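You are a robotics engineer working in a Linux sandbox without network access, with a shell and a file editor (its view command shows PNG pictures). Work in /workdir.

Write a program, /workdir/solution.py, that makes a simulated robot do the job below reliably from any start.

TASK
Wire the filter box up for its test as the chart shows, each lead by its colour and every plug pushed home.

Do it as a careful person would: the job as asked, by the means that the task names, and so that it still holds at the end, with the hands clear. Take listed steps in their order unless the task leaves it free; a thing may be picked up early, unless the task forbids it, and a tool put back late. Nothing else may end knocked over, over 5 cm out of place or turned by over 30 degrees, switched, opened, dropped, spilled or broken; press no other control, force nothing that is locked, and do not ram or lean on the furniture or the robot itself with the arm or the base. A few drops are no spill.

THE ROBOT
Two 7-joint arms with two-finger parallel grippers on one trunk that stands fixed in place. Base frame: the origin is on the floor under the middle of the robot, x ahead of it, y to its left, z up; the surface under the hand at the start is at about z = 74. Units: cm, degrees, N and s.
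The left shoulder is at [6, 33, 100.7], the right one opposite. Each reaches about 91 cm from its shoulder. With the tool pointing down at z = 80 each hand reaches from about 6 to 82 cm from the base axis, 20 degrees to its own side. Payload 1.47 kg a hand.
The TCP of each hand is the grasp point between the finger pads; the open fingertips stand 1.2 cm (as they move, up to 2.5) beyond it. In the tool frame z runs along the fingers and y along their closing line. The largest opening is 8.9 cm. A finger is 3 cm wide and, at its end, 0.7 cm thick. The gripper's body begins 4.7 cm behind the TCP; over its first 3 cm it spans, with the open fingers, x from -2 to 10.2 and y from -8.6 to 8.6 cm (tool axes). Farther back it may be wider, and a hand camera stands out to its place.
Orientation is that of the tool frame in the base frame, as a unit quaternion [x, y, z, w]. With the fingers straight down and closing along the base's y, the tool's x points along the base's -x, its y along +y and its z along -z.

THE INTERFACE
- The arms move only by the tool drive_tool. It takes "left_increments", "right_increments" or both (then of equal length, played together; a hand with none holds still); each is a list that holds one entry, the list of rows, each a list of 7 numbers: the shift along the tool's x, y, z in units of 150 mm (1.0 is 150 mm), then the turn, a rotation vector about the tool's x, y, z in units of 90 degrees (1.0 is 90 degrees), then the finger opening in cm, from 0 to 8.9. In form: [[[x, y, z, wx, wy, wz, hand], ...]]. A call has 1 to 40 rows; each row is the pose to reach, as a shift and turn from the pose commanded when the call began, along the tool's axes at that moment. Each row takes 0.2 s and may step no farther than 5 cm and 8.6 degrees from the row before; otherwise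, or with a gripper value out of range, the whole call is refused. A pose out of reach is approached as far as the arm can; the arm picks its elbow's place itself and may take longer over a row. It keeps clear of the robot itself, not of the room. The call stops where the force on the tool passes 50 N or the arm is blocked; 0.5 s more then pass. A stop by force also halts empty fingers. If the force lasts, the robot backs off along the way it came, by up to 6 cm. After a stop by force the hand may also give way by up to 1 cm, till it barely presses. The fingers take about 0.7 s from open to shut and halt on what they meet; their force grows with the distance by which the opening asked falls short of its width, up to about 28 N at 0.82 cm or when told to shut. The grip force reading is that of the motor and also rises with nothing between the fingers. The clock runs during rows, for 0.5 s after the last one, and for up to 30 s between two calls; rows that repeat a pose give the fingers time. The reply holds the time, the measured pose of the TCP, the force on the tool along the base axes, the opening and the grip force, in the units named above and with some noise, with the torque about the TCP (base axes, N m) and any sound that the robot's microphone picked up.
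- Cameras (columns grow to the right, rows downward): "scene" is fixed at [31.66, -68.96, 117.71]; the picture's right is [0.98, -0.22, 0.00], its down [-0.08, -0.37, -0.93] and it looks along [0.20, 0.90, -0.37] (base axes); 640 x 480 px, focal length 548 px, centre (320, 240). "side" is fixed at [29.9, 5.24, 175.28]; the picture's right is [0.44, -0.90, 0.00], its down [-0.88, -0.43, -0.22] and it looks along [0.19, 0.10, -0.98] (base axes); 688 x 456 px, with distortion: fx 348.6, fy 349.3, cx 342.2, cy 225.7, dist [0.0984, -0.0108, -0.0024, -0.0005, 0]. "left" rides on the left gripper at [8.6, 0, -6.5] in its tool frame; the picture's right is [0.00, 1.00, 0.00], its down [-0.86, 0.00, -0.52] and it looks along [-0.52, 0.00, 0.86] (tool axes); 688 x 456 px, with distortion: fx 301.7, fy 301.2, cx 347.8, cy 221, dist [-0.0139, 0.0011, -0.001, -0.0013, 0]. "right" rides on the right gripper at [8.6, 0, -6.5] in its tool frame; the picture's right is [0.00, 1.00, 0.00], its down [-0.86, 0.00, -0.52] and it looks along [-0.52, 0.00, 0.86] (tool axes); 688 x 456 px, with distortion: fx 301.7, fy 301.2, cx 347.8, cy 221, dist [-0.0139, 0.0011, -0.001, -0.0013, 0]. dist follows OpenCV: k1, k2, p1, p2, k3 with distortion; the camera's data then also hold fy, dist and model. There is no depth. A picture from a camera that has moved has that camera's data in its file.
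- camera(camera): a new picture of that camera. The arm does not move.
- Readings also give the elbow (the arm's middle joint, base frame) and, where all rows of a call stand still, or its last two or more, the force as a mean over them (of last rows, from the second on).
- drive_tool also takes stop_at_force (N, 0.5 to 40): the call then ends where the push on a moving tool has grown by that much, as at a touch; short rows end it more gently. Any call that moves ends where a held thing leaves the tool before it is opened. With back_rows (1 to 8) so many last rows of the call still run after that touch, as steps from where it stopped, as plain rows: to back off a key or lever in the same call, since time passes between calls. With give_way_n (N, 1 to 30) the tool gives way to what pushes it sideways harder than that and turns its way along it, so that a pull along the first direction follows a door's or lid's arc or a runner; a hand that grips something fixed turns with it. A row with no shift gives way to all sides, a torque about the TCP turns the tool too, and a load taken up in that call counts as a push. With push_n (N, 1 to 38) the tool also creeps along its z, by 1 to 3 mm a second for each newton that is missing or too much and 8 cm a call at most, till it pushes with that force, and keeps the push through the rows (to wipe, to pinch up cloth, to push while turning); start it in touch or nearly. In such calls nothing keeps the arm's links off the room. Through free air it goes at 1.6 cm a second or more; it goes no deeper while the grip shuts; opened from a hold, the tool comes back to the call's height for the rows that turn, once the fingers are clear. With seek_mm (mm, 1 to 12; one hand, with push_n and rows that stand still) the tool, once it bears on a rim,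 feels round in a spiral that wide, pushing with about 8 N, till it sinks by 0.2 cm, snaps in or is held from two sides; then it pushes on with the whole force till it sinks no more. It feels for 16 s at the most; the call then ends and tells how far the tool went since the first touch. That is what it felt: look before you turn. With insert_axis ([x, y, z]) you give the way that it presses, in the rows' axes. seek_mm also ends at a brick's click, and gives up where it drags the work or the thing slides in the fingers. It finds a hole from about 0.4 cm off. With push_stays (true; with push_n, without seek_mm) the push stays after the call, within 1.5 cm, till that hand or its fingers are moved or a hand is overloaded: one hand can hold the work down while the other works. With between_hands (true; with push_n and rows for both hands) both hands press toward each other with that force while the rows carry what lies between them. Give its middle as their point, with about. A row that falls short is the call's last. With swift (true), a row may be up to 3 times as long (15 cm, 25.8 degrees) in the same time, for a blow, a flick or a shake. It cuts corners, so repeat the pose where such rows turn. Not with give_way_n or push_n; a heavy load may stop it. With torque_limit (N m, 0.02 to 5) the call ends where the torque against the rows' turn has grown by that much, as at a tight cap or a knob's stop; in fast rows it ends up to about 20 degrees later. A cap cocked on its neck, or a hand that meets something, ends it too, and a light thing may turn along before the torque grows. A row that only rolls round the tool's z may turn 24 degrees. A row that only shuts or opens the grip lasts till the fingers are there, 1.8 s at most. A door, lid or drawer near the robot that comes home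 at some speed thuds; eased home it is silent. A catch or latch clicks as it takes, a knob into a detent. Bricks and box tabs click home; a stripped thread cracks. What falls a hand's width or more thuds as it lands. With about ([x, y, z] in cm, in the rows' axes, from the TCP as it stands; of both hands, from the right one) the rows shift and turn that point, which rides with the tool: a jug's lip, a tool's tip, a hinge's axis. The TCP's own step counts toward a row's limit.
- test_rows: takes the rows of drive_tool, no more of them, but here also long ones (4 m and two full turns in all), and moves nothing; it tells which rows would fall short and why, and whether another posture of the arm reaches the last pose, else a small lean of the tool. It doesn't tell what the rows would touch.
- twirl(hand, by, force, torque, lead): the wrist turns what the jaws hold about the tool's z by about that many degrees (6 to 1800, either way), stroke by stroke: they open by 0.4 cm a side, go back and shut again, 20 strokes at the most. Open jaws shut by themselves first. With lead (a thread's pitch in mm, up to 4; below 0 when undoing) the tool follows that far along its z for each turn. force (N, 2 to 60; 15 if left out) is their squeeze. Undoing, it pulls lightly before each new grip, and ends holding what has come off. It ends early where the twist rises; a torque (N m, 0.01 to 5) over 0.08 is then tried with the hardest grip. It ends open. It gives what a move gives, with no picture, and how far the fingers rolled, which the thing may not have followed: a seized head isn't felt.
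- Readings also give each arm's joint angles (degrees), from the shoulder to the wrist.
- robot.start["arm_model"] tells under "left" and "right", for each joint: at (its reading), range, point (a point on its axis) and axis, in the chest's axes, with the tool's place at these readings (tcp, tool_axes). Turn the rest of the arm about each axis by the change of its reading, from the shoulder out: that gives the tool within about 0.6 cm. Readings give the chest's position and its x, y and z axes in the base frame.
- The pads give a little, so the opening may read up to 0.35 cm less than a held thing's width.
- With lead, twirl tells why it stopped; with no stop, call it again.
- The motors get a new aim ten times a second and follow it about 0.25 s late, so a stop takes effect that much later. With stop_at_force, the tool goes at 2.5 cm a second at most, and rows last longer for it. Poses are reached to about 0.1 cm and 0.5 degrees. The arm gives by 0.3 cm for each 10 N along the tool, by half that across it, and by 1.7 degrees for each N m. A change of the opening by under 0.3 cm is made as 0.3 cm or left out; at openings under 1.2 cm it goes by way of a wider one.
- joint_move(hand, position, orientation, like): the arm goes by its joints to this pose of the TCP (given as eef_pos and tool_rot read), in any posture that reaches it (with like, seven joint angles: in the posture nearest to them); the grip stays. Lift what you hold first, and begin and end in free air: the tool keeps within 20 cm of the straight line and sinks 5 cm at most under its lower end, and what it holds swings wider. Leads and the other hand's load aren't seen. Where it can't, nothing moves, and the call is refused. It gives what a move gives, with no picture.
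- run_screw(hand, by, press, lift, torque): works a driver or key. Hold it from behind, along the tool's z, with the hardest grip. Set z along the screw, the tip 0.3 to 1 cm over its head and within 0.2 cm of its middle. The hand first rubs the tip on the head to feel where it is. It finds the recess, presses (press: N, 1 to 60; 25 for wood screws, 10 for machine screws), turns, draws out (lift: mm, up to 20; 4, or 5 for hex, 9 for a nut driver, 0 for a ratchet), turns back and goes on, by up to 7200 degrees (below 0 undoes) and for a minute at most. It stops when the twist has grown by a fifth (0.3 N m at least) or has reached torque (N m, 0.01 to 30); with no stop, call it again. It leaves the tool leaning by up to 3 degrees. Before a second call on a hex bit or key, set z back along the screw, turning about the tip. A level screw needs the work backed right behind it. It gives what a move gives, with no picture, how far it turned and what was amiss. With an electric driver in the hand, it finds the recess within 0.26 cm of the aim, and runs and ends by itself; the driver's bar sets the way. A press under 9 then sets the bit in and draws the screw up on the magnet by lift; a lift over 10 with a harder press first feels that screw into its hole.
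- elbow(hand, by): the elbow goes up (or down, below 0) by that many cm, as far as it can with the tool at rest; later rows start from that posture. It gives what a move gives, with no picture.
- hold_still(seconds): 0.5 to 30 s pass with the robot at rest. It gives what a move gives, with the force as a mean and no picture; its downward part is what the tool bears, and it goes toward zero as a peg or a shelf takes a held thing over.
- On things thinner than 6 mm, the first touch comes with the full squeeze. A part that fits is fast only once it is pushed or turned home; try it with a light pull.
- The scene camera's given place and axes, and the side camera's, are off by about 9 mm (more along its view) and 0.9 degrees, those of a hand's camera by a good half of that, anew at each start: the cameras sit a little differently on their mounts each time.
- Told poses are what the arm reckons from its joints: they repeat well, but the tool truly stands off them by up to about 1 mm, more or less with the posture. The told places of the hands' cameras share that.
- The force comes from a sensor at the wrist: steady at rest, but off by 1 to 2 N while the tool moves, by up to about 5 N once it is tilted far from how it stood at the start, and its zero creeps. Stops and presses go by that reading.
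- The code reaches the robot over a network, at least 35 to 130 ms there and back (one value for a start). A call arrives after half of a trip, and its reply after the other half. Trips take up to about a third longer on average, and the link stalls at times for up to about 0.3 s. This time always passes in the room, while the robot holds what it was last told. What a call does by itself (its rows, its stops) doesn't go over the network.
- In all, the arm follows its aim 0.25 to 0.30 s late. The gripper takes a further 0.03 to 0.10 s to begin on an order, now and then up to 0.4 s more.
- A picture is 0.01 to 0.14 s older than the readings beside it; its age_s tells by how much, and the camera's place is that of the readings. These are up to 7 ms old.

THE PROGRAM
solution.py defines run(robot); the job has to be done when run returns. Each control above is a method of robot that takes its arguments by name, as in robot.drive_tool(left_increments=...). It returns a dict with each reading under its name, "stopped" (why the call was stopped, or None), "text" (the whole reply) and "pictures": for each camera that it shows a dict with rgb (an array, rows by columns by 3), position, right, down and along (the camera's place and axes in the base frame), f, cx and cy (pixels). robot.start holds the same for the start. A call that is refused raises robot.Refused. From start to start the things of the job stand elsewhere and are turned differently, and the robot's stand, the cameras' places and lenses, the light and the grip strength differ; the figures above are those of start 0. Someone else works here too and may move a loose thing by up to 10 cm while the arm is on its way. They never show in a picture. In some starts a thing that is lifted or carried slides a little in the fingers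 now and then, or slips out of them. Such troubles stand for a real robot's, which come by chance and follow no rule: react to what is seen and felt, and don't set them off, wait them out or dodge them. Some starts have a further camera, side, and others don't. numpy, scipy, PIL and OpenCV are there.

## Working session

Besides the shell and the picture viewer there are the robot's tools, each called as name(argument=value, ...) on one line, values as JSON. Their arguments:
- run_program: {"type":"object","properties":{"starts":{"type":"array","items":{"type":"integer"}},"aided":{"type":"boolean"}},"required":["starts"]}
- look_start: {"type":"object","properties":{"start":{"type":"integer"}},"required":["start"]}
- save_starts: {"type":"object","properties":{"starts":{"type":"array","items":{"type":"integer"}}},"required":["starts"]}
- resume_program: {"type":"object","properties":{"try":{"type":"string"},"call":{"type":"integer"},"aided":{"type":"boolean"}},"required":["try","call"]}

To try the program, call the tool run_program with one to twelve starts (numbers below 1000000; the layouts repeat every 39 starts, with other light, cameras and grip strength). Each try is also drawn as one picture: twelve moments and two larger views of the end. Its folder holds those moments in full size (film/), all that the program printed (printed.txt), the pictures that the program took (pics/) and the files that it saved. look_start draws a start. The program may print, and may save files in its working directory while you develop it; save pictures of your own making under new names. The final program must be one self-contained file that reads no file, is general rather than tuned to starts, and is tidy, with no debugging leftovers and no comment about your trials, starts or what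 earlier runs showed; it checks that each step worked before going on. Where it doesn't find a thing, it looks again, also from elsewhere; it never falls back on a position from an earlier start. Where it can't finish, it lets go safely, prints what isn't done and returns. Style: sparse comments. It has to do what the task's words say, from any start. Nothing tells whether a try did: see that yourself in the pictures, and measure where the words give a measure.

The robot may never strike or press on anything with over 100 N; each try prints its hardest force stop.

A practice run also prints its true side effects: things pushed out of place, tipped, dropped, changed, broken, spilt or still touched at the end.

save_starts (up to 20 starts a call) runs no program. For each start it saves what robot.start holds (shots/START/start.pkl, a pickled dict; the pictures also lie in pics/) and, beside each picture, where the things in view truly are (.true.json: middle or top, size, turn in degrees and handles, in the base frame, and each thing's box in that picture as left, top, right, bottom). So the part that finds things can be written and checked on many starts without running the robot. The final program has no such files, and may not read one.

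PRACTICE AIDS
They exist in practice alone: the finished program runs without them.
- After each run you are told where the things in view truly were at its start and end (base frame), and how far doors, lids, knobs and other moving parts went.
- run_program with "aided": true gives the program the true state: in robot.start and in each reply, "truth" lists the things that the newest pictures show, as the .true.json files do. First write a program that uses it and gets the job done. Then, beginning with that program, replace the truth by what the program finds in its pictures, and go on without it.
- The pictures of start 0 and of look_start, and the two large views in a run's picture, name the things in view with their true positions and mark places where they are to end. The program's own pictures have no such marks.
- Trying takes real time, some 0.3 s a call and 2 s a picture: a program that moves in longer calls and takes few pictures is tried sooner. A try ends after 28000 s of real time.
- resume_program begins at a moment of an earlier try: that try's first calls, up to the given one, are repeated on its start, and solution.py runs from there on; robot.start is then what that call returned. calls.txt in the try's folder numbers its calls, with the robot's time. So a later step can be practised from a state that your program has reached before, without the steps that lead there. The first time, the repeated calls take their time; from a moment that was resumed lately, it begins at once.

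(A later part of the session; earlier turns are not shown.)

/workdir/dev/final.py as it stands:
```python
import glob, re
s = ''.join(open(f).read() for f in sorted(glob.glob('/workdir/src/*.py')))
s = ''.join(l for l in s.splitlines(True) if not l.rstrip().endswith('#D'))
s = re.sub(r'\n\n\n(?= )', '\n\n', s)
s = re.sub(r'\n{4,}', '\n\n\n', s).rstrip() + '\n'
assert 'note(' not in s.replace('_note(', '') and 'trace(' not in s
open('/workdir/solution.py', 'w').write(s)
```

View /workdir/tmp/v.png

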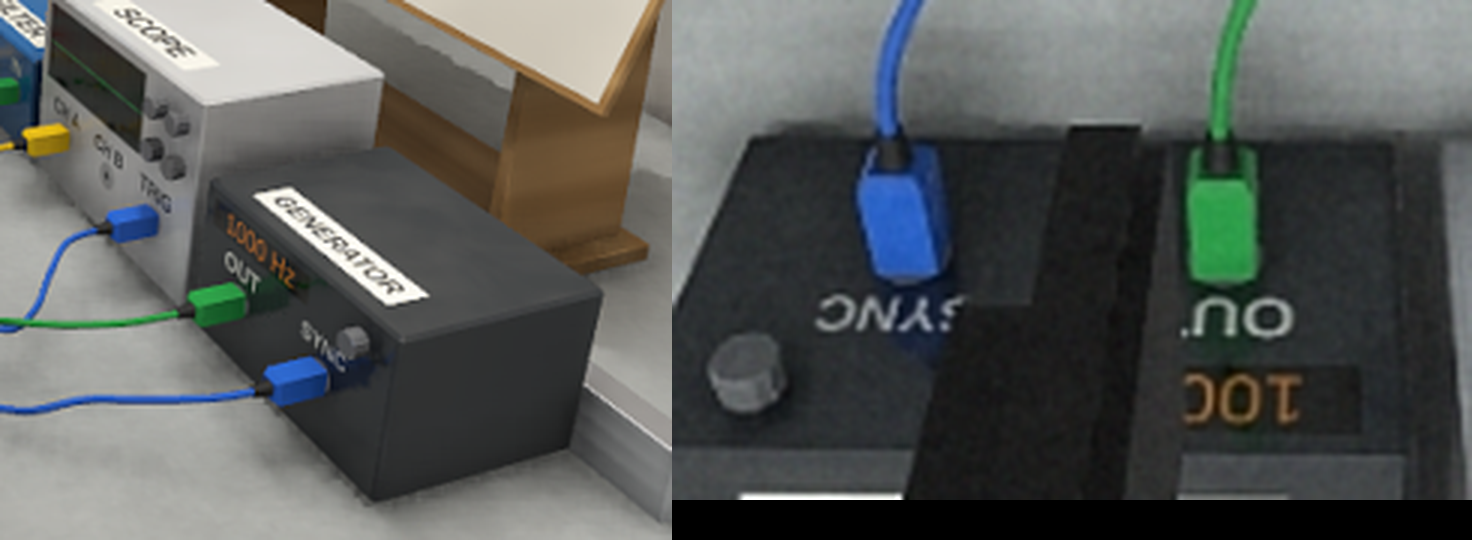

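run_program(starts=[50025,50026,50027,50028,50029,50030,50031,50032])

```text
start 50025: the program ran to its end; ended at 522 s after 298 calls; force stops 0; side effects: none; picture: runs/043_start50025/film.png
truly, at the start (base frame, cm): red lead middle [30.7, 27.6, 74.3]; red plug middle [43.1, 30.6, 74.7], turned -93.0 degrees; red plug middle [42.7, 23.4, 74.7], turned -93.0 degrees; yellow lead middle [32.8, 1.6, 74.4]; yellow plug middle [44.4, 7.1, 74.7], turned -82.0 degrees; yellow plug middle [45.7, 0.1, 74.7], turned -85.0 degrees; green lead middle [30.9, -3.1, 74.4]; green plug middle [43.2, -5.8, 74.7], turned -117.0 degrees; green plug middle [40.4, -12.0, 74.7], turned -117.0 degrees; blue lead middle [33.7, -19.7, 74.3]; blue plug middle [46.2, -16.6, 74.7], turned -92.0 degrees; blue plug middle [45.9, -23.8, 74.7], turned -92.0 degrees; power unit middle [55.2, 27.7, 78.2], turned -82.0 degrees; filter box middle [58.0, 14.0, 77.7], turned -90.0 degrees; oscilloscope middle [57.5, -4.0, 80.7], turned -90.0 degrees; signal generator middle [57.5, -22.5, 78.7], turned -90.0 degrees
truly, at the end (base frame, cm): red lead middle [37.6, 20.7, 76.1]; red plug middle [47.9, 26.6, 78.2], turned -82.0 degrees; red plug middle [50.7, 18.8, 78.2], turned -90.0 degrees; yellow lead middle [40.4, 3.5, 76.2]; yellow plug middle [50.9, 14.0, 78.2], turned -90.0 degrees; yellow plug middle [50.9, 1.6, 78.2], turned -90.0 degrees; green lead middle [41.0, -3.4, 76.2]; green plug middle [50.9, 9.2, 78.2], turned -90.0 degrees; green plug middle [50.9, -18.5, 78.2], turned -91.0 degrees; blue lead middle [39.0, -17.6, 76.1]; blue plug middle [50.8, -9.6, 78.2], turned -90.0 degrees; blue plug middle [50.8, -25.5, 78.2], turned -90.0 degrees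; power unit middle [55.2, 27.7, 78.2], turned -82.0 degrees; signal generator middle [57.6, -22.5, 78.7], turned -90.0 degrees; filter box middle [58.1, 14.0, 77.7], turned -90.0 degrees; oscilloscope middle [57.6, -4.0, 80.7], turned -90.0 degrees

start 50026: the program ran to its end; ended at 516 s after 273 calls; force stops 0; side effects: none; picture: runs/043_start50026/film.png
truly, at the start (base frame, cm): red lead middle [47.7, 22.8, 74.3]; red plug middle [60.3, 24.0, 74.7], turned -101.0 degrees; red plug middle [58.9, 16.9, 74.7], turned -101.0 degrees; yellow lead middle [45.0, 9.6, 74.3]; yellow plug middle [57.9, 10.3, 74.7], turned -103.0 degrees; yellow plug middle [56.2, 3.2, 74.7], turned -103.0 degrees; green lead middle [48.9, -11.1, 74.3]; green plug middle [61.6, -8.7, 74.7], turned -95.0 degrees; green plug middle [60.9, -15.8, 74.7], turned -95.0 degrees; blue lead middle [39.3, -20.8, 74.3]; blue plug middle [52.1, -19.0, 74.7], turned -98.0 degrees; blue plug middle [51.1, -26.1, 74.7], turned -98.0 degrees; oscilloscope middle [72.5, -9.0, 80.7], turned -90.0 degrees; signal generator middle [72.5, -27.5, 78.7], turned -90.0 degrees
truly, at the end (base frame, cm): red lead middle [53.6, 16.8, 76.2]; red plug middle [65.2, 21.7, 78.2], turned -83.0 degrees; red plug middle [65.7, 13.8, 78.2], turned -90.0 degrees; yellow lead middle [53.9, 2.5, 76.0]; yellow plug middle [65.9, 9.0, 78.2], turned -90.0 degrees; yellow plug middle [65.9, -3.4, 78.2], turned -90.0 degrees; green lead middle [55.7, -9.7, 76.5]; green plug middle [65.9, 4.2, 78.2], turned -90.0 degrees; green plug middle [65.9, -23.5, 78.2], turned -91.0 degrees; blue lead middle [54.1, -22.3, 76.0]; blue plug middle [65.9, -14.6, 78.2], turned -90.0 degrees; blue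 plug middle [65.9, -30.5, 78.2], turned -90.0 degrees; signal generator middle [72.6, -27.5, 78.7], turned -90.0 degrees; filter box middle [73.1, 9.0, 77.7], turned -90.0 degrees; oscilloscope middle [72.6, -9.0, 80.7], turned -90.0 degrees; power unit middle [72.6, 22.7, 78.2], turned -82.0 degrees

start 50027: the program ran to its end; ended at 605 s after 327 calls; force stops 0; side effects: none; picture: runs/043_start50027/film.png
truly, at the start (base frame, cm): red lead middle [39.4, 26.6, 74.3]; red plug middle [51.5, 23.1, 74.7], turned -123.0 degrees; red plug middle [47.7, 17.0, 74.7], turned -123.0 degrees; yellow lead middle [43.9, 5.6, 74.3]; yellow plug middle [55.0, 12.2, 74.7], turned -76.0 degrees; yellow plug middle [56.7, 5.2, 74.7], turned -76.0 degrees; green lead middle [38.1, -16.1, 74.3]; green plug middle [49.9, -10.2, 74.7], turned -76.0 degrees; green plug middle [50.5, -17.2, 74.7], turned -80.0 degrees; blue lead middle [40.2, -27.0, 74.3]; blue plug middle [53.0, -27.7, 74.7], turned -110.0 degrees; blue plug middle [50.7, -34.6, 74.7], turned -112.0 degrees; power unit middle [66.5, 22.2, 78.2], turned -89.0 degrees; filter box middle [68.0, 9.0, 77.7], turned -90.0 degrees; signal generator middle [66.2, -27.9, 78.7], turned -93.0 degrees; oscilloscope middle [67.5, -9.0, 80.7], turned -90.0 degrees
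truly, at the end (base frame, cm): red lead middle [48.0, 16.9, 76.2]; red plug middle [59.0, 22.1, 78.3], turned -89.0 degrees; red plug middle [60.7, 13.8, 78.2], turned -90.0 degrees; yellow lead middle [48.9, 2.6, 76.0]; yellow plug middle [60.9, 9.0, 78.2], turned -90.0 degrees; yellow plug middle [60.9, -3.3, 78.2], turned -91.0 degrees; green lead middle [50.4, -9.0, 76.1]; green plug middle [60.9, 4.2, 78.2], turned -90.0 degrees; green plug middle [60.5, -22.9, 78.2], turned -97.0 degrees; blue lead middle [49.0, -20.0, 75.8]; blue plug middle [60.8, -14.5, 78.2], turned -91.0 degrees; blue plug middle [59.8, -29.9, 78.2], turned -97.0 degrees; signal generator middle [66.8, -27.6, 78.7], turned -96.0 degrees; power unit middle [66.5, 22.2, 78.2], turned -89.0 degrees; filter box middle [68.1, 9.0, 77.7], turned -90.0 degrees; oscilloscope middle [67.6, -9.0, 80.7], turned -90.0 degrees

start 50028: the program ran to its end; ended at 478 s after 266 calls; force stops 0; side effects: none; picture: runs/043_start50028/film.png
truly, at the start (base frame, cm): red lead middle [36.4, 21.1, 74.3]; red plug middle [48.5, 24.9, 74.7], turned -89.0 degrees; red plug middle [48.6, 17.7, 74.7], turned -89.0 degrees; yellow lead middle [38.9, 9.0, 74.3]; yellow plug middle [51.8, 9.0, 74.7], turned -106.0 degrees; yellow plug middle [49.8, 2.1, 74.7], turned -106.0 degrees; green lead middle [33.2, -9.0, 74.3]; green plug middle [45.5, -6.0, 74.7], turned -90.0 degrees; green plug middle [45.5, -13.2, 74.7], turned -90.0 degrees; blue lead middle [26.3, -23.8, 74.2]; blue plug middle [35.1, -14.4, 74.7], turned -59.0 degrees; blue plug middle [38.8, -20.6, 74.7], turned -59.0 degrees; power unit middle [61.5, 27.3, 78.2], turned -85.0 degrees; filter box middle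 [63.0, 14.0, 77.7], turned -90.0 degrees; oscilloscope middle [62.5, -4.0, 80.7], turned -90.0 degrees; signal generator middle [62.5, -22.5, 78.7], turned -90.0 degrees
truly, at the end (base frame, cm): red lead middle [43.1, 21.3, 76.1]; red plug middle [54.3, 26.6, 78.2], turned -85.0 degrees; red plug middle [55.7, 18.8, 78.2], turned -90.0 degrees; yellow lead middle [43.9, 7.6, 76.0]; yellow plug middle [55.9, 14.0, 78.2], turned -90.0 degrees; yellow plug middle [55.9, 1.6, 78.2], turned -90.0 degrees; green lead middle [45.8, -4.5, 76.2]; green plug middle [55.9, 9.2, 78.2], turned -90.0 degrees; green plug middle [55.9, -18.5, 78.2], turned -90.0 degrees; blue lead middle [44.0, -17.4, 76.1]; blue plug middle [55.8, -9.6, 78.2], turned -90.0 degrees; blue plug middle [55.8, -25.5, 78.2], turned -90.0 degrees; power unit middle [61.7, 27.3, 78.2], turned -85.0 degrees; signal generator middle [62.6, -22.5, 78.7], turned -90.0 degrees; filter box middle [63.1, 14.0, 77.7], turned -90.0 degrees; oscilloscope middle [62.6, -4.0, 80.7], turned -90.0 degrees

start 50029: the program ran to its end; ended at 545 s after 298 calls; force stops 0; side effects: none; picture: runs/043_start50029/film.png
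truly, at the start (base frame, cm): red lead middle [42.2, 30.1, 74.3]; red plug middle [54.3, 26.4, 74.7], turned -124.0 degrees; red plug middle [50.3, 20.4, 74.7], turned -124.0 degrees; yellow lead middle [43.5, 0.5, 74.3]; yellow plug middle [51.2, 10.8, 74.7], turned -53.0 degrees; yellow plug middle [55.5, 5.0, 74.7], turned -53.0 degrees; green lead middle [30.4, 1.6, 74.0]; green plug middle [41.8, 7.6, 74.7], turned -79.0 degrees; green plug middle [43.2, 0.5, 74.7], turned -78.0 degrees; blue lead middle [41.0, -31.4, 74.3]; blue plug middle [50.7, -23.0, 74.7], turned -65.0 degrees; blue plug middle [53.7, -29.5, 74.7], turned -65.0 degrees; power unit middle [68.0, 26.5, 78.2], turned -90.0 degrees; filter box middle [68.0, 14.0, 77.7], turned -90.0 degrees; oscilloscope middle [67.5, -4.0, 80.7], turned -90.0 degrees
truly, at the end (base frame, cm): red lead middle [48.8, 22.3, 76.1]; red plug middle [60.7, 26.5, 78.2], turned -90.0 degrees; red plug middle [60.7, 18.8, 78.2], turned -90.0 degrees; yellow lead middle [48.9, 8.1, 76.0]; yellow plug middle [60.9, 14.0, 78.2], turned -90.0 degrees; yellow plug middle [60.9, 1.6, 78.2], turned -90.0 degrees; green lead middle [50.4, -4.7, 76.4]; green plug middle [60.9, 9.2, 78.2], turned -90.0 degrees; green plug middle [60.1, -18.7, 78.2], turned -90.0 degrees; blue lead middle [48.8, -17.3, 76.0]; blue plug middle [60.9, -9.6, 78.2], turned -90.0 degrees; blue plug middle [60.2, -25.7, 78.2], turned -90.0 degrees; signal generator middle [66.9, -22.6, 78.7], turned -90.0 degrees; filter box middle [68.1, 14.0, 77.7], turned -90.0 degrees; oscilloscope middle [67.6, -4.0, 80.7], turned -90.0 degrees; power unit middle [68.1, 26.5, 78.2], turned -90.0 degrees

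start 50030: the program ran to its end; ended at 495 s after 278 calls; force stops 0; side effects: none; picture: runs/043_start50030/film.png
truly, at the start (base frame, cm): red lead middle [48.3, 26.8, 74.3]; red plug middle [61.0, 27.9, 74.7], turned -102.0 degrees; red plug middle [59.5, 20.8, 74.7], turned -102.0 degrees; yellow lead middle [46.0, 0.2, 74.3]; yellow plug middle [54.3, 9.9, 74.7], turned -56.0 degrees; yellow plug middle [58.3, 4.0, 74.7], turned -57.0 degrees; green lead middle [42.5, -5.0, 74.4]; green plug middle [55.4, -2.9, 74.7], turned -97.0 degrees; green plug middle [54.2, -10.1, 74.7], turned -97.0 degrees; blue lead middle [43.0, -18.8, 74.3]; blue plug middle [54.9, -14.0, 74.7], turned -84.0 degrees; blue plug middle [55.6, -21.2, 74.7], turned -84.0 degrees
truly, at the end (base frame, cm): red lead middle [53.8, 17.3, 76.2]; red plug middle [65.7, 21.5, 78.3], turned -90.0 degrees; red plug middle [65.7, 13.8, 78.2], turned -90.0 degrees; yellow lead middle [53.9, 2.6, 76.0]; yellow plug middle [65.9, 9.0, 78.2], turned -90.0 degrees; yellow plug middle [65.8, -3.4, 78.2], turned -90.0 degrees; green lead middle [55.5, -9.6, 76.1]; green plug middle [65.9, 4.2, 78.2], turned -90.0 degrees; green plug middle [65.2, -23.7, 78.2], turned -93.0 degrees; blue lead middle [53.6, -22.2, 76.0]; blue plug middle [65.9, -14.6, 78.2], turned -90.0 degrees; blue plug middle [64.8, -30.7, 78.2], turned -93.0 degrees; signal generator middle [71.7, -28.0, 78.7], turned -93.0 degrees; filter box middle [73.1, 9.0, 77.7], turned -90.0 degrees; oscilloscope middle [72.6, -9.0, 80.7], turned -90.0 degrees; power unit middle [73.1, 21.5, 78.2], turned -90.0 degrees

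start 50031: the program ran to its end; ended at 502 s after 283 calls; force stops 0; side effects: none; picture: runs/043_start50031/film.png
truly, at the start (base frame, cm): red lead middle [26.8, 11.1, 74.3]; red plug middle [38.4, 16.1, 74.7], turned -83.0 degrees; red plug middle [39.3, 9.0, 74.7], turned -83.0 degrees; yellow lead middle [31.1, -6.6, 74.3]; yellow plug middle [43.6, -3.6, 74.7], turned -92.0 degrees; yellow plug middle [43.3, -10.8, 74.7], turned -92.0 degrees; green lead middle [32.8, -23.4, 74.3]; green plug middle [43.1, -15.6, 74.7], turned -69.0 degrees; green plug middle [45.6, -22.4, 74.7], turned -69.0 degrees; blue lead middle [30.2, -34.9, 74.3]; blue plug middle [42.5, -31.0, 74.7], turned -88.0 degrees; blue plug middle [42.7, -38.2, 74.7], turned -88.0 degrees; power unit middle [58.0, 16.5, 78.2], turned -90.0 degrees; filter box middle [58.0, 4.0, 77.7], turned -90.0 degrees; oscilloscope middle [57.5, -14.0, 80.7], turned -90.0 degrees; signal generator middle [56.6, -32.8, 78.7], turned -89.0 degrees
truly, at the end (base frame, cm): red lead middle [38.7, 12.3, 76.2]; red plug middle [50.6, 16.5, 78.2], turned -90.0 degrees; red plug middle [50.7, 8.8, 78.2], turned -90.0 degrees; yellow lead middle [38.9, -2.3, 76.0]; yellow plug middle [50.9, 4.0, 78.2], turned -90.0 degrees; yellow plug middle [50.9, -8.4, 78.2], turned -90.0 degrees; green lead middle [40.5, -14.8, 76.2]; green plug middle [50.9, -0.8, 78.2], turned -90.0 degrees; green plug middle [50.1, -28.9, 78.2], turned -89.0 degrees; blue lead middle [38.7, -27.7, 76.1]; blue plug middle [50.8, -19.5, 78.2], turned -90.0 degrees; blue plug middle [50.2, -35.9, 78.2], turned -89.0 degrees; signal generator middle [56.9, -32.8, 78.7], turned -89.0 degrees; filter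 box middle [58.1, 4.0, 77.7], turned -90.0 degrees; oscilloscope middle [57.6, -14.0, 80.7], turned -90.0 degrees; power unit middle [58.0, 16.5, 78.2], turned -90.0 degrees

start 50032: the program ran to its end; ended at 482 s after 273 calls; force stops 0; side effects: none; picture: runs/043_start50032/film.png
truly, at the start (base frame, cm): red lead middle [40.6, 32.5, 74.3]; red plug middle [52.8, 35.8, 74.7], turned -91.0 degrees; red plug middle [52.7, 28.6, 74.7], turned -91.0 degrees; yellow lead middle [44.7, 18.7, 74.3]; yellow plug middle [57.5, 20.5, 74.7], turned -98.0 degrees; yellow plug middle [56.5, 13.4, 74.7], turned -98.0 degrees; green lead middle [42.3, 2.0, 74.3]; green plug middle [54.5, 6.2, 74.7], turned -87.0 degrees; green plug middle [54.9, -1.0, 74.7], turned -87.0 degrees; blue lead middle [43.7, -22.8, 74.3]; blue plug middle [53.2, -14.1, 74.7], turned -63.0 degrees; blue plug middle [56.4, -20.5, 74.7], turned -63.0 degrees; power unit middle [65.5, 37.1, 78.2], turned -89.0 degrees; filter box middle [68.0, 24.0, 77.7], turned -90.0 degrees; oscilloscope middle [67.6, 6.0, 80.7], turned -90.0 degrees; signal generator middle [67.5, -12.5, 78.7], turned -90.0 degrees
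truly, at the end (base frame, cm): red lead middle [47.6, 31.4, 76.2]; red plug middle [58.0, 37.0, 78.3], turned -89.0 degrees; red plug middle [60.7, 28.8, 78.2], turned -90.0 degrees; yellow lead middle [48.9, 17.6, 76.0]; yellow plug middle [60.9, 24.0, 78.2], turned -90.0 degrees; yellow plug middle [60.8, 11.6, 78.2], turned -90.0 degrees; green lead middle [50.8, 5.4, 76.2]; green plug middle [60.9, 19.2, 78.2], turned -90.0 degrees; green plug middle [60.9, -8.4, 78.2], turned -91.0 degrees; blue lead middle [49.0, -7.4, 76.1]; blue plug middle [60.9, 0.4, 78.2], turned -90.0 degrees; blue plug middle [60.8, -15.5, 78.2], turned -90.0 degrees; power unit middle [65.5, 37.1, 78.2], turned -89.0 degrees; signal generator middle [67.6, -12.5, 78.7], turned -90.0 degrees; filter box middle [68.1, 24.0, 77.7], turned -90.0 degrees; oscilloscope middle [67.6, 6.0, 80.7], turned -90.0 degrees
```

run_program(starts=[50033,50034,50035,50036,50037,50038,50039])

```text
start 50033: the program ran to its end; ended at 478 s after 273 calls; force stops 0; side effects: none; picture: runs/044_start50033/film.png
truly, at the start (base frame, cm): red lead middle [32.8, 21.3, 74.3]; red plug middle [42.9, 29.0, 74.7], turned -69.0 degrees; red plug middle [45.4, 22.2, 74.7], turned -69.0 degrees; yellow lead middle [30.5, 9.7, 74.3]; yellow plug middle [41.4, 16.5, 74.7], turned -74.0 degrees; yellow plug middle [43.4, 9.6, 74.7], turned -74.0 degrees; green lead middle [27.3, -2.5, 74.4]; green plug middle [40.5, 0.4, 74.7], turned -94.0 degrees; green plug middle [38.8, -6.6, 74.7], turned -90.0 degrees; blue lead middle [27.0, -11.4, 74.4]; blue plug middle [39.8, -12.7, 74.7], turned -108.0 degrees; blue plug middle [37.1, -19.3, 74.7], turned -113.0 degrees; oscilloscope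 middle [57.6, 1.0, 80.7], turned -90.0 degrees; filter box middle [58.0, 19.0, 77.7], turned -90.0 degrees; power unit middle [58.0, 31.5, 78.2], turned -90.0 degrees; signal generator middle [56.5, -18.3, 78.7], turned -92.0 degrees
truly, at the end (base frame, cm): red lead middle [38.8, 27.4, 76.1]; red plug middle [50.6, 31.5, 78.2], turned -90.0 degrees; red plug middle [50.7, 23.8, 78.2], turned -90.0 degrees; yellow lead middle [38.9, 12.6, 76.0]; yellow plug middle [50.9, 19.0, 78.2], turned -90.0 degrees; yellow plug middle [50.8, 6.6, 78.2], turned -90.0 degrees; green lead middle [40.5, 0.3, 76.4]; green plug middle [50.9, 14.2, 78.2], turned -90.0 degrees; green plug middle [50.2, -14.0, 78.2], turned -92.0 degrees; blue lead middle [38.6, -12.3, 76.0]; blue plug middle [50.8, -4.6, 78.2], turned -90.0 degrees; blue plug middle [49.9, -21.0, 78.2], turned -93.0 degrees; signal generator middle [56.7, -18.3, 78.7], turned -92.0 degrees; filter box middle [58.1, 19.0, 77.7], turned -90.0 degrees; oscilloscope middle [57.6, 1.0, 80.7], turned -90.0 degrees; power unit middle [58.1, 31.5, 78.2], turned -90.0 degrees

start 50034: the program ran to its end; ended at 545 s after 304 calls; force stops 0; side effects: none; picture: runs/044_start50034/film.png
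truly, at the start (base frame, cm): red lead middle [47.7, 26.1, 74.3]; red plug middle [60.3, 27.6, 74.7], turned -100.0 degrees; red plug middle [59.1, 20.5, 74.7], turned -100.0 degrees; yellow lead middle [48.9, -0.5, 74.3]; yellow plug middle [61.1, 3.4, 74.7], turned -88.0 degrees; yellow plug middle [61.3, -3.8, 74.7], turned -88.0 degrees; green lead middle [40.6, -1.9, 74.4]; green plug middle [52.8, -5.9, 74.7], turned -125.0 degrees; green plug middle [48.8, -11.8, 74.7], turned -124.0 degrees; blue lead middle [46.8, -25.7, 74.3]; blue plug middle [59.1, -29.5, 74.7], turned -124.0 degrees; blue plug middle [55.1, -35.5, 74.7], turned -124.0 degrees; power unit middle [73.0, 21.5, 78.2], turned -90.0 degrees; filter box middle [73.0, 9.0, 77.7], turned -90.0 degrees; signal generator middle [72.5, -27.5, 78.7], turned -90.0 degrees; oscilloscope middle [72.5, -9.0, 80.7], turned -90.0 degrees
truly, at the end (base frame, cm): red lead middle [53.8, 17.2, 76.1]; red plug middle [65.7, 21.5, 78.2], turned -90.0 degrees; red plug middle [65.7, 13.8, 78.2], turned -90.0 degrees; yellow lead middle [53.9, 3.1, 76.0]; yellow plug middle [65.9, 9.0, 78.2], turned -90.0 degrees; yellow plug middle [65.9, -3.4, 78.2], turned -90.0 degrees; green lead middle [55.8, -9.6, 76.2]; green plug middle [65.9, 4.1, 78.2], turned -89.0 degrees; green plug middle [65.9, -23.5, 78.2], turned -91.0 degrees; blue lead middle [54.0, -22.4, 76.0]; blue plug middle [65.9, -14.6, 78.2], turned -90.0 degrees; blue plug middle [65.8, -30.4, 78.2], turned -91.0 degrees; signal generator middle [72.6, -27.5, 78.7], turned -90.0 degrees; filter box middle [73.1, 9.0, 77.7], turned -90.0 degrees; oscilloscope middle [72.6, -9.0, 80.7], turned -90.0 degrees; power unit middle [73.1, 21.5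, 78.2], turned -90.0 degrees

start 50035: the program ran to its end; ended at 494 s after 269 calls; force stops 0; side effects: none; picture: runs/044_start50035/film.png
truly, at the start (base frame, cm): red lead middle [30.9, 16.7, 74.3]; red plug middle [42.3, 22.1, 74.7], turned -81.0 degrees; red plug middle [43.4, 15.0, 74.7], turned -81.0 degrees; yellow lead middle [34.3, 7.2, 74.3]; yellow plug middle [46.8, 10.4, 74.7], turned -92.0 degrees; yellow plug middle [46.6, 3.2, 74.7], turned -92.0 degrees; green lead middle [38.9, -16.5, 74.3]; green plug middle [48.4, -7.7, 74.7], turned -63.0 degrees; green plug middle [51.6, -14.1, 74.7], turned -63.0 degrees; blue lead middle [38.4, -32.1, 74.3]; blue plug middle [47.7, -23.1, 74.7], turned -62.0 degrees; blue plug middle [51.1, -29.5, 74.7], turned -62.0 degrees; signal generator middle [62.5, -22.5, 78.7], turned -90.0 degrees; oscilloscope middle [62.5, -4.0, 80.7], turned -90.0 degrees; power unit middle [60.3, 26.9, 78.2], turned -89.0 degrees; filter box middle [63.0, 14.0, 77.7], turned -90.0 degrees
truly, at the end (base frame, cm): red lead middle [42.5, 21.3, 76.1]; red plug middle [52.9, 26.7, 78.2], turned -88.0 degrees; red plug middle [55.7, 18.8, 78.2], turned -90.0 degrees; yellow lead middle [43.9, 8.0, 76.0]; yellow plug middle [55.9, 14.0, 78.2], turned -90.0 degrees; yellow plug middle [55.9, 1.6, 78.2], turned -90.0 degrees; green lead middle [45.8, -4.7, 76.2]; green plug middle [55.9, 9.2, 78.2], turned -89.0 degrees; green plug middle [55.9, -18.5, 78.2], turned -91.0 degrees; blue lead middle [44.0, -17.6, 76.1]; blue plug middle [55.8, -9.6, 78.2], turned -91.0 degrees; blue plug middle [55.8, -25.5, 78.2], turned -90.0 degrees; power unit middle [60.4, 26.9, 78.2], turned -89.0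 degrees; signal generator middle [62.6, -22.5, 78.7], turned -90.0 degrees; filter box middle [63.1, 14.0, 77.7], turned -90.0 degrees; oscilloscope middle [62.6, -4.0, 80.7], turned -90.0 degrees

start 50036: the program ran to its end; ended at 476 s after 271 calls; force stops 0; side effects: none; picture: runs/044_start50036/film.png
truly, at the start (base frame, cm): red lead middle [33.8, 24.1, 74.5]; red plug middle [44.9, 30.4, 74.7], turned -76.0 degrees; red plug middle [46.4, 23.5, 74.7], turned -80.0 degrees; yellow lead middle [31.4, 16.8, 74.3]; yellow plug middle [43.3, 12.0, 74.7], turned -124.0 degrees; yellow plug middle [39.0, 6.3, 74.7], turned -128.0 degrees; green lead middle [33.1, -3.1, 74.3]; green plug middle [45.9, -4.8, 74.7], turned -114.0 degrees; green plug middle [43.0, -11.4, 74.7], turned -114.0 degrees; blue lead middle [34.6, -31.0, 74.3]; blue plug middle [42.8, -21.1, 74.7], turned -55.0 degrees; blue plug middle [46.9, -27.0, 74.7], turned -55.0 degrees; power unit middle [58.0, 26.5, 78.2], turned -90.0 degrees; oscilloscope middle [57.5, -4.0, 80.7], turned -90.0 degrees; signal generator middle [57.5, -22.5, 78.7], turned -90.0 degrees; filter box middle [58.0, 14.0, 77.7], turned -90.0 degrees
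truly, at the end (base frame, cm): red lead middle [38.7, 22.3, 76.1]; red plug middle [50.6, 26.5, 78.2], turned -90.0 degrees; red plug middle [50.7, 18.8, 78.2], turned -90.0 degrees; yellow lead middle [38.9, 7.7, 75.9]; yellow plug middle [50.9, 14.0, 78.2], turned -90.0 degrees; yellow plug middle [50.9, 1.6, 78.2], turned -90.0 degrees; green lead middle [40.8, -4.6, 76.1]; green plug middle [50.9, 9.2, 78.2], turned -90.0 degrees; green plug middle [50.9, -18.5, 78.2], turned -90.0 degrees; blue lead middle [39.0, -17.6, 76.0]; blue plug middle [50.9, -9.6, 78.2], turned -90.0 degrees; blue plug middle [50.8, -25.5, 78.2], turned -90.0 degrees; signal generator middle [57.6, -22.5, 78.7], turned -90.0 degrees; filter box middle [58.1, 14.0, 77.7], turned -90.0 degrees; oscilloscope middle [57.6, -4.0, 80.7], turned -90.0 degrees; power unit middle [58.0, 26.5, 78.2], turned -90.0 degrees

start 50037: the program ran to its end; ended at 518 s after 292 calls; force stops 0; side effects: none; picture: runs/044_start50037/film.png
truly, at the start (base frame, cm): red lead middle [44.4, 28.3, 74.3]; red plug middle [54.9, 35.5, 74.7], turned -72.0 degrees; red plug middle [57.1, 28.6, 74.7], turned -72.0 degrees; yellow lead middle [40.6, 13.1, 74.3]; yellow plug middle [51.0, 20.8, 74.7], turned -70.0 degrees; yellow plug middle [53.5, 14.1, 74.7], turned -70.0 degrees; green lead middle [39.4, 0.6, 74.3]; green plug middle [51.7, 4.2, 74.7], turned -90.0 degrees; green plug middle [51.7, -3.0, 74.7], turned -90.0 degrees; blue lead middle [32.0, -18.0, 74.2]; blue plug middle [41.3, -9.1, 74.7], turned -63.0 degrees; blue plug middle [44.7, -15.5, 74.7], turned -63.0 degrees; power unit middle [66.3, 37.5, 78.2], turned -82.0 degrees; oscilloscope middle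 [67.6, 6.0, 80.7], turned -90.0 degrees; signal generator middle [67.5, -12.5, 78.7], turned -90.0 degrees; filter box middle [68.0, 24.0, 77.7], turned -90.0 degrees
truly, at the end (base frame, cm): red lead middle [48.1, 30.9, 76.1]; red plug middle [59.0, 36.5, 78.2], turned -82.0 degrees; red plug middle [60.7, 28.8, 78.2], turned -90.0 degrees; yellow lead middle [48.9, 17.6, 75.9]; yellow plug middle [60.9, 24.0, 78.2], turned -90.0 degrees; yellow plug middle [60.9, 11.6, 78.2], turned -90.0 degrees; green lead middle [50.8, 5.3, 76.2]; green plug middle [60.9, 19.2, 78.2], turned -90.0 degrees; green plug middle [60.9, -8.4, 78.2], turned -90.0 degrees; blue lead middle [49.0, -7.6, 76.1]; blue plug middle [60.9, 0.4, 78.2], turned -90.0 degrees; blue plug middle [60.8, -15.5, 78.2], turned -90.0 degrees; power unit middle [66.4, 37.5, 78.2], turned -82.0 degrees; signal generator middle [67.6, -12.5, 78.7], turned -90.0 degrees; filter box middle [68.1, 24.0, 77.7], turned -90.0 degrees; oscilloscope middle [67.6, 6.0, 80.7], turned -90.0 degrees

start 50038: the program ran to its end; ended at 511 s after 298 calls; force stops 0; side effects: none; picture: runs/044_start50038/film.png
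truly, at the start (base frame, cm): red lead middle [44.2, 27.0, 74.3]; red plug middle [56.5, 30.2, 74.7], turned -92.0 degrees; red plug middle [56.2, 23.0, 74.7], turned -92.0 degrees; yellow lead middle [43.5, 17.0, 74.3]; yellow plug middle [56.1, 19.5, 74.7], turned -95.0 degrees; yellow plug middle [55.5, 12.3, 74.7], turned -95.0 degrees; green lead middle [36.0, -3.0, 74.3]; green plug middle [45.7, 5.6, 74.7], turned -64.0 degrees; green plug middle [48.7, -0.9, 74.7], turned -67.0 degrees; blue lead middle [37.2, -12.4, 74.4]; blue plug middle [49.8, -15.5, 74.7], turned -120.0 degrees; blue plug middle [46.1, -21.7, 74.7], turned -120.0 degrees; signal generator middle [67.5, -17.5, 78.7], turned -90.0 degrees; oscilloscope middle [67.5, 1.0, 80.7], turned -90.0 degrees
truly, at the end (base frame, cm): red lead middle [48.7, 27.3, 76.2]; red plug middle [60.6, 31.5, 78.3], turned -90.0 degrees; red plug middle [60.7, 23.8, 78.2], turned -90.0 degrees; yellow lead middle [48.9, 13.0, 76.0]; yellow plug middle [60.9, 19.0, 78.2], turned -90.0 degrees; yellow plug middle [60.9, 6.6, 78.2], turned -90.0 degrees; green lead middle [50.7, 0.3, 76.4]; green plug middle [60.9, 14.2, 78.2], turned -90.0 degrees; green plug middle [60.9, -13.5, 78.2], turned -90.0 degrees; blue lead middle [49.1, -12.4, 76.0]; blue plug middle [60.9, -4.6, 78.2], turned -90.0 degrees; blue plug middle [60.9, -20.5, 78.2], turned -90.0 degrees; signal generator middle [67.6, -17.5, 78.7], turned -90.0 degrees; filter box middle [68.1, 19.0, 77.7], turned -90.0 degrees; power unit middle [68.0, 31.5, 78.2], turned -90.0 degrees; oscilloscope middle [67.6, 1.0, 80.7], turned -90.0 degrees

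start 50039: the program ran to its end; ended at 498 s after 268 calls; force stops 0; side effects: none; picture: runs/044_start50039/film.png
truly, at the start (base frame, cm): red lead middle [34.4, 35.1, 74.3]; red plug middle [43.1, 44.3, 74.7], turned -60.0 degrees; red plug middle [46.6, 38.0, 74.7], turned -60.0 degrees; yellow lead middle [26.6, 23.7, 74.3]; yellow plug middle [39.0, 25.2, 74.7], turned -95.0 degrees; yellow plug middle [38.8, 20.5, 74.7], turned -96.0 degrees; green lead middle [31.7, -2.5, 74.4]; green plug middle [42.6, 4.5, 74.7], turned -73.0 degrees; green plug middle [44.6, -2.3, 74.7], turned -75.0 degrees; blue lead middle [33.4, -10.0, 74.4]; blue plug middle [45.8, -9.0, 74.7], turned -100.0 degrees; blue plug middle [45.4, -15.4, 74.7], turned -101.0 degrees; power unit middle [58.0, 36.5, 78.2], turned -90.0 degrees; oscilloscope middle [57.6, 6.0, 80.7], turned -90.0 degrees; filter box middle [58.0, 24.0, 77.7], turned -90.0 degrees; signal generator middle [57.5, -12.5, 78.7], turned -90.0 degrees
truly, at the end (base frame, cm): red lead middle [38.7, 32.2, 76.1]; red plug middle [50.6, 36.5, 78.2], turned -90.0 degrees; red plug middle [50.7, 28.8, 78.2], turned -90.0 degrees; yellow lead middle [38.9, 17.3, 75.9]; yellow plug middle [50.9, 24.0, 78.2], turned -90.0 degrees; yellow plug middle [50.8, 11.6, 78.2], turned -90.0 degrees; green lead middle [40.7, 5.4, 76.5]; green plug middle [50.9, 19.2, 78.2], turned -90.0 degrees; green plug middle [50.9, -8.5, 78.2], turned -90.0 degrees; blue lead middle [39.1, -7.3, 76.0]; blue plug middle [50.9, 0.4, 78.2], turned -90.0 degrees; blue plug middle [50.8, -15.5, 78.2], turned -90.0 degrees; signal generator middle [57.6, -12.5, 78.7], turned -90.0 degrees; filter box middle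 [58.1, 24.0, 77.7], turned -90.0 degrees; oscilloscope middle [57.6, 6.0, 80.7], turned -90.0 degrees; power unit middle [58.0, 36.5, 78.2], turned -90.0 degrees
```

```bash
cd /workdir && wc -c runs/04[1-4]_start500*/printed.txt | sort -n | tail -4; md5sum runs/04[1-4]_start500*/solution.py solution.py | cut -d' ' -f1 | sort | uniq -c; grep -nE "open\(|pickle|np\.load|imread|imwrite|truth|#D" solution.py; grep -nE "^(import|from) " solution.py; grep -c "#" solution.py; head -12 solution.py
```

```text
0 runs/044_start50037/printed.txt
0 runs/044_start50038/printed.txt
0 runs/044_start50039/printed.txt
0 total
     40 305407434afc76db6fd4ade8da6da28f
2:import itertools
3:from collections import Counter, namedtuple
5:import cv2
6:import numpy as np
7:from scipy.ndimage import gaussian_filter1d
8:from scipy.optimize import least_squares
9:from scipy.sparse import csr_matrix
10:from scipy.sparse.csgraph import dijkstra
11:from scipy.spatial.transform import Rotation
22
"""Wire the filter box for its test, as the chart on the bench shows. Units: cm, degrees, N."""
import itertools
from collections import Counter, namedtuple

import cv2
import numpy as np
from scipy.ndimage import gaussian_filter1d
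from scipy.optimize import least_squares
from scipy.sparse import csr_matrix
from scipy.sparse.csgraph import dijkstra
from scipy.spatial.transform import Rotation
```

View /workdir/runs/043_start50027/film.png

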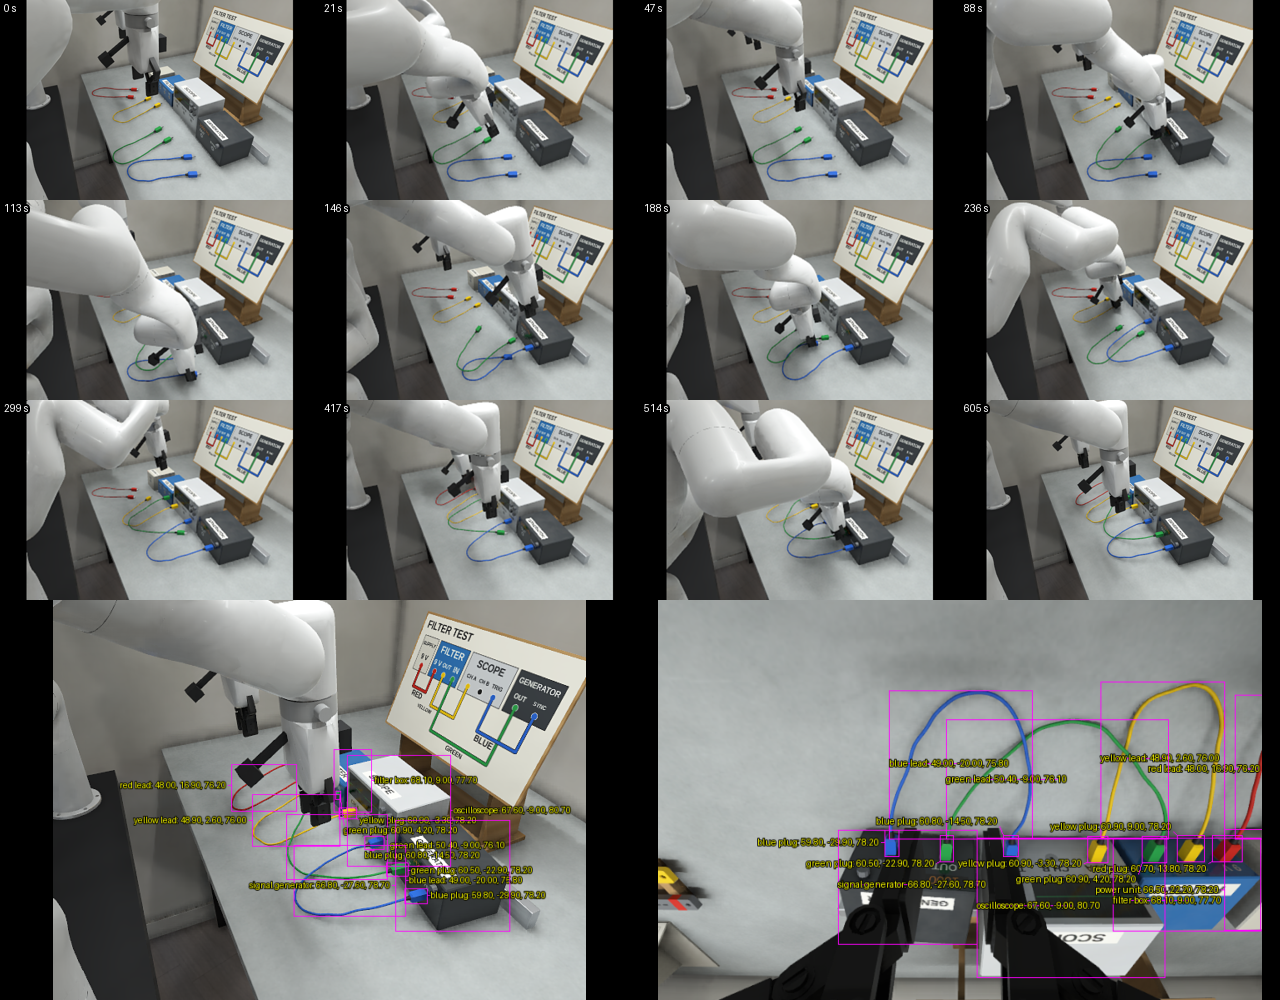

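```bash
cd /workdir && awk '$2>=60 && $2<=125' runs/043_start50027/calls.txt | cut -c1-160; ls runs/043_start50027/pics | grep png | head -60 | tr '\n' ' '; cat tmp/pics.py; cat dev/n.sh; cat dev/build.sh
```

```text
53 60.1 s drive_tool
54 63.5 s drive_tool
55 65.3 s drive_tool
56 65.4 s camera
57 72.4 s drive_tool
58 72.5 s camera
59 74.7 s drive_tool
60 77.1 s drive_tool
61 79.9 s drive_tool
62 88.3 s drive_tool
63 89.5 s drive_tool
64 90.9 s drive_tool
65 95.1 s drive_tool
66 96.9 s drive_tool
67 97.0 s camera
68 100.3 s drive_tool
69 100.4 s camera
70 102.6 s drive_tool
71 102.6 s camera
72 106.1 s joint_move
73 107.5 s drive_tool
74 107.5 s camera
75 109.3 s drive_tool
76 112.7 s drive_tool
77 114.5 s drive_tool
78 114.5 s camera
79 121.1 s drive_tool
80 121.2 s camera
000_left.png 000_right.png 000_scene.png 000_side.png 002_right.png 004_left.png 007_left.png 010_left.png 015_left.png 021_left.png 024_left.png 026_right.png 029_right.png 033_right.png 036_right.png 040_right.png 043_right.png 048_right.png 050_right.png 053_right.png 055_left.png 058_left.png 062_right.png 067_right.png 070_right.png 082_right.png 085_right.png 087_right.png 091_right.png 096_right.png 099_right.png 101_right.png 104_right.png 115_right.png 120_right.png 124_right.png 127_right.png 141_right.png 144_right.png 147_right.png 157_right.png 161_right.png 163_right.png 168_right.png 171_right.png 180_right.png 184_right.png 188_right.png 191_right.png 200_right.png 204_left.png 209_left.png 211_left.png 220_left.png 223_left.png 228_left.png 232_left.png 242_left.png 245_left.png 250_left.png import cv2,numpy as np,glob,sys
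d='/workdir/runs/%s/'%sys.argv[1]
fs=[f for f in sorted(glob.glob(d+'pics/*.png')) if not f.split('/')[-1].startswith('000')]
ims=[]
for a in sys.argv[2:]:
    ims.append(cv2.resize(cv2.imread(d+a+'.png'),(456,456))[50:406] if a.startswith('map') else cv2.imread(fs[int(a)])[100:456,120:576])
while len(ims)%3: ims.append(np.zeros_like(ims[0]))
cv2.imwrite('/workdir/tmp/v.png',np.vstack([np.hstack(ims[i:i+3]) for i in range(0,len(ims),3)]))
# usage: n.sh RUN t0 t1
awk -F'[][|]' -v a=$2 -v b=$3 '$2>=a && $2<=b' /workdir/runs/$1/notes.txt | grep -v -E "${4:-sock |rank|hands|  > l the left tool went|  > r the right tool went|down |held |carry True|hole |mouth }" | cut -c1-${5:-170}
cd /workdir
if [ "$1" = final ]; then python dev/final.py; else cat src/*.py dev/hook.py $1 > solution.py; fi
python -m py_compile solution.py && echo built
```

```bash
cd /workdir && for d in runs/04[1-4]_start500*; do echo -n "$(basename $d | cut -c10-):$(wc -l < $d/calls.txt) "; done; echo; grep -n "def " solution.py | sed -n '75,140p'
```

```text
50001:296 50002:332 50003:312 50004:277 50005:306 50006:262 50007:273 50008:276 50009:289 50010:291 50011:275 50012:299 50013:322 50014:272 50015:350 50016:266 50017:270 50018:273 50019:291 50020:279 50021:305 50022:272 50023:282 50024:298 50025:298 50026:273 50027:327 50028:266 50029:298 50030:278 50031:283 50032:273 50033:273 50034:304 50035:269 50036:271 50037:292 50038:298 50039:268 
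692:    def width(self):
695:    def fingers(self):
701:    def look(self):
704:    def take(self, reply):
709:    def rows(self, poses):
715:    def drive(self, rows, **options):
718:    def stay(self, count, opening=None, **options):
722:    def feel_in(self, ahead):
725:    def shut(self):
730:    def move(self, *poses, step=4.0, opening=None, **options):
744:    def near(self, pose, within):
749:    def cost(self, poses):
752:    def travel(self, pose, then=(), opening=None, direct=False):
787:def patch(length, width):
791:def closeness(distance, margin):
799:    def __init__(self, plug, others, views, bench, hanging, blue_box):
825:    def cells(self, points):
828:    def gap(self, name, points):
835:    def fingertips(tips, yaw, opening):
839:    def grips(self, missed):
872:    def cord_grips(self, shunned):
889:    def shifts(self, grip, towards):
905:    def open_above(self):
920:def cable_curve(a, b):
932:    def __init__(self, robot):
948:    def panel_x(self):
952:    def right_limit(self):
956:    def socket(self, key):
959:    def home(self, key):
962:    def open_sockets(self, colour=None):
965:    def free_labels(self, name):
968:    def overlook(self, y, back=17.0, tilt=3.0):
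971:    def make_room(self, hand, poses):
983:    def view_from(self, hand, pose, **options):
991:    def search_boxes(self, view):
1006:    def place_wall(self, doubt=0.0):
1010:    def find_boxes(self):
1028:    def view_panels(self):
1043:    def calibrate_cameras(self, views):
1072:    def take_bearings(self):
1079:    def find_chart(self):
1091:    def hidden(self, view):
1095:    def note_plugs(self, view, centre, depth, width, least=0.75):
1114:    def on_bench(self, point):
1118:    def in_sight(self, view, key):
1123:    def sight_seat(self, view, key):
1131:    def follow_boxes(self, view, carried=None):
1146:    def note_sockets(self, view):
1159:    def take_stock(self, hand, pose, least=0.75):
1167:    def survey(self):
1176:    def all_found(self):
1181:    def study_leads(self):
1195:    def pairs(self):
1205:    def ranked(self):
1223:        def step_cost(done, k):
1228:        def rest(done):
1233:        def total(k):
1240:    def clear_of_boxes(self, pose):
1246:    def seat_pose(self, key, gap=0.0):
1250:    def route(self, grip, key=None):
1258:    def choose_hand(self, route):
1266:    def surroundings(self, plug, views):
1271:    def best_grips(self, around):
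1281:    def inspect(self, hand, plug, route):
1307:    def close_on(self, hand, grip, side=None):
1328:    def between_fingers(hand, plug, behind):
```

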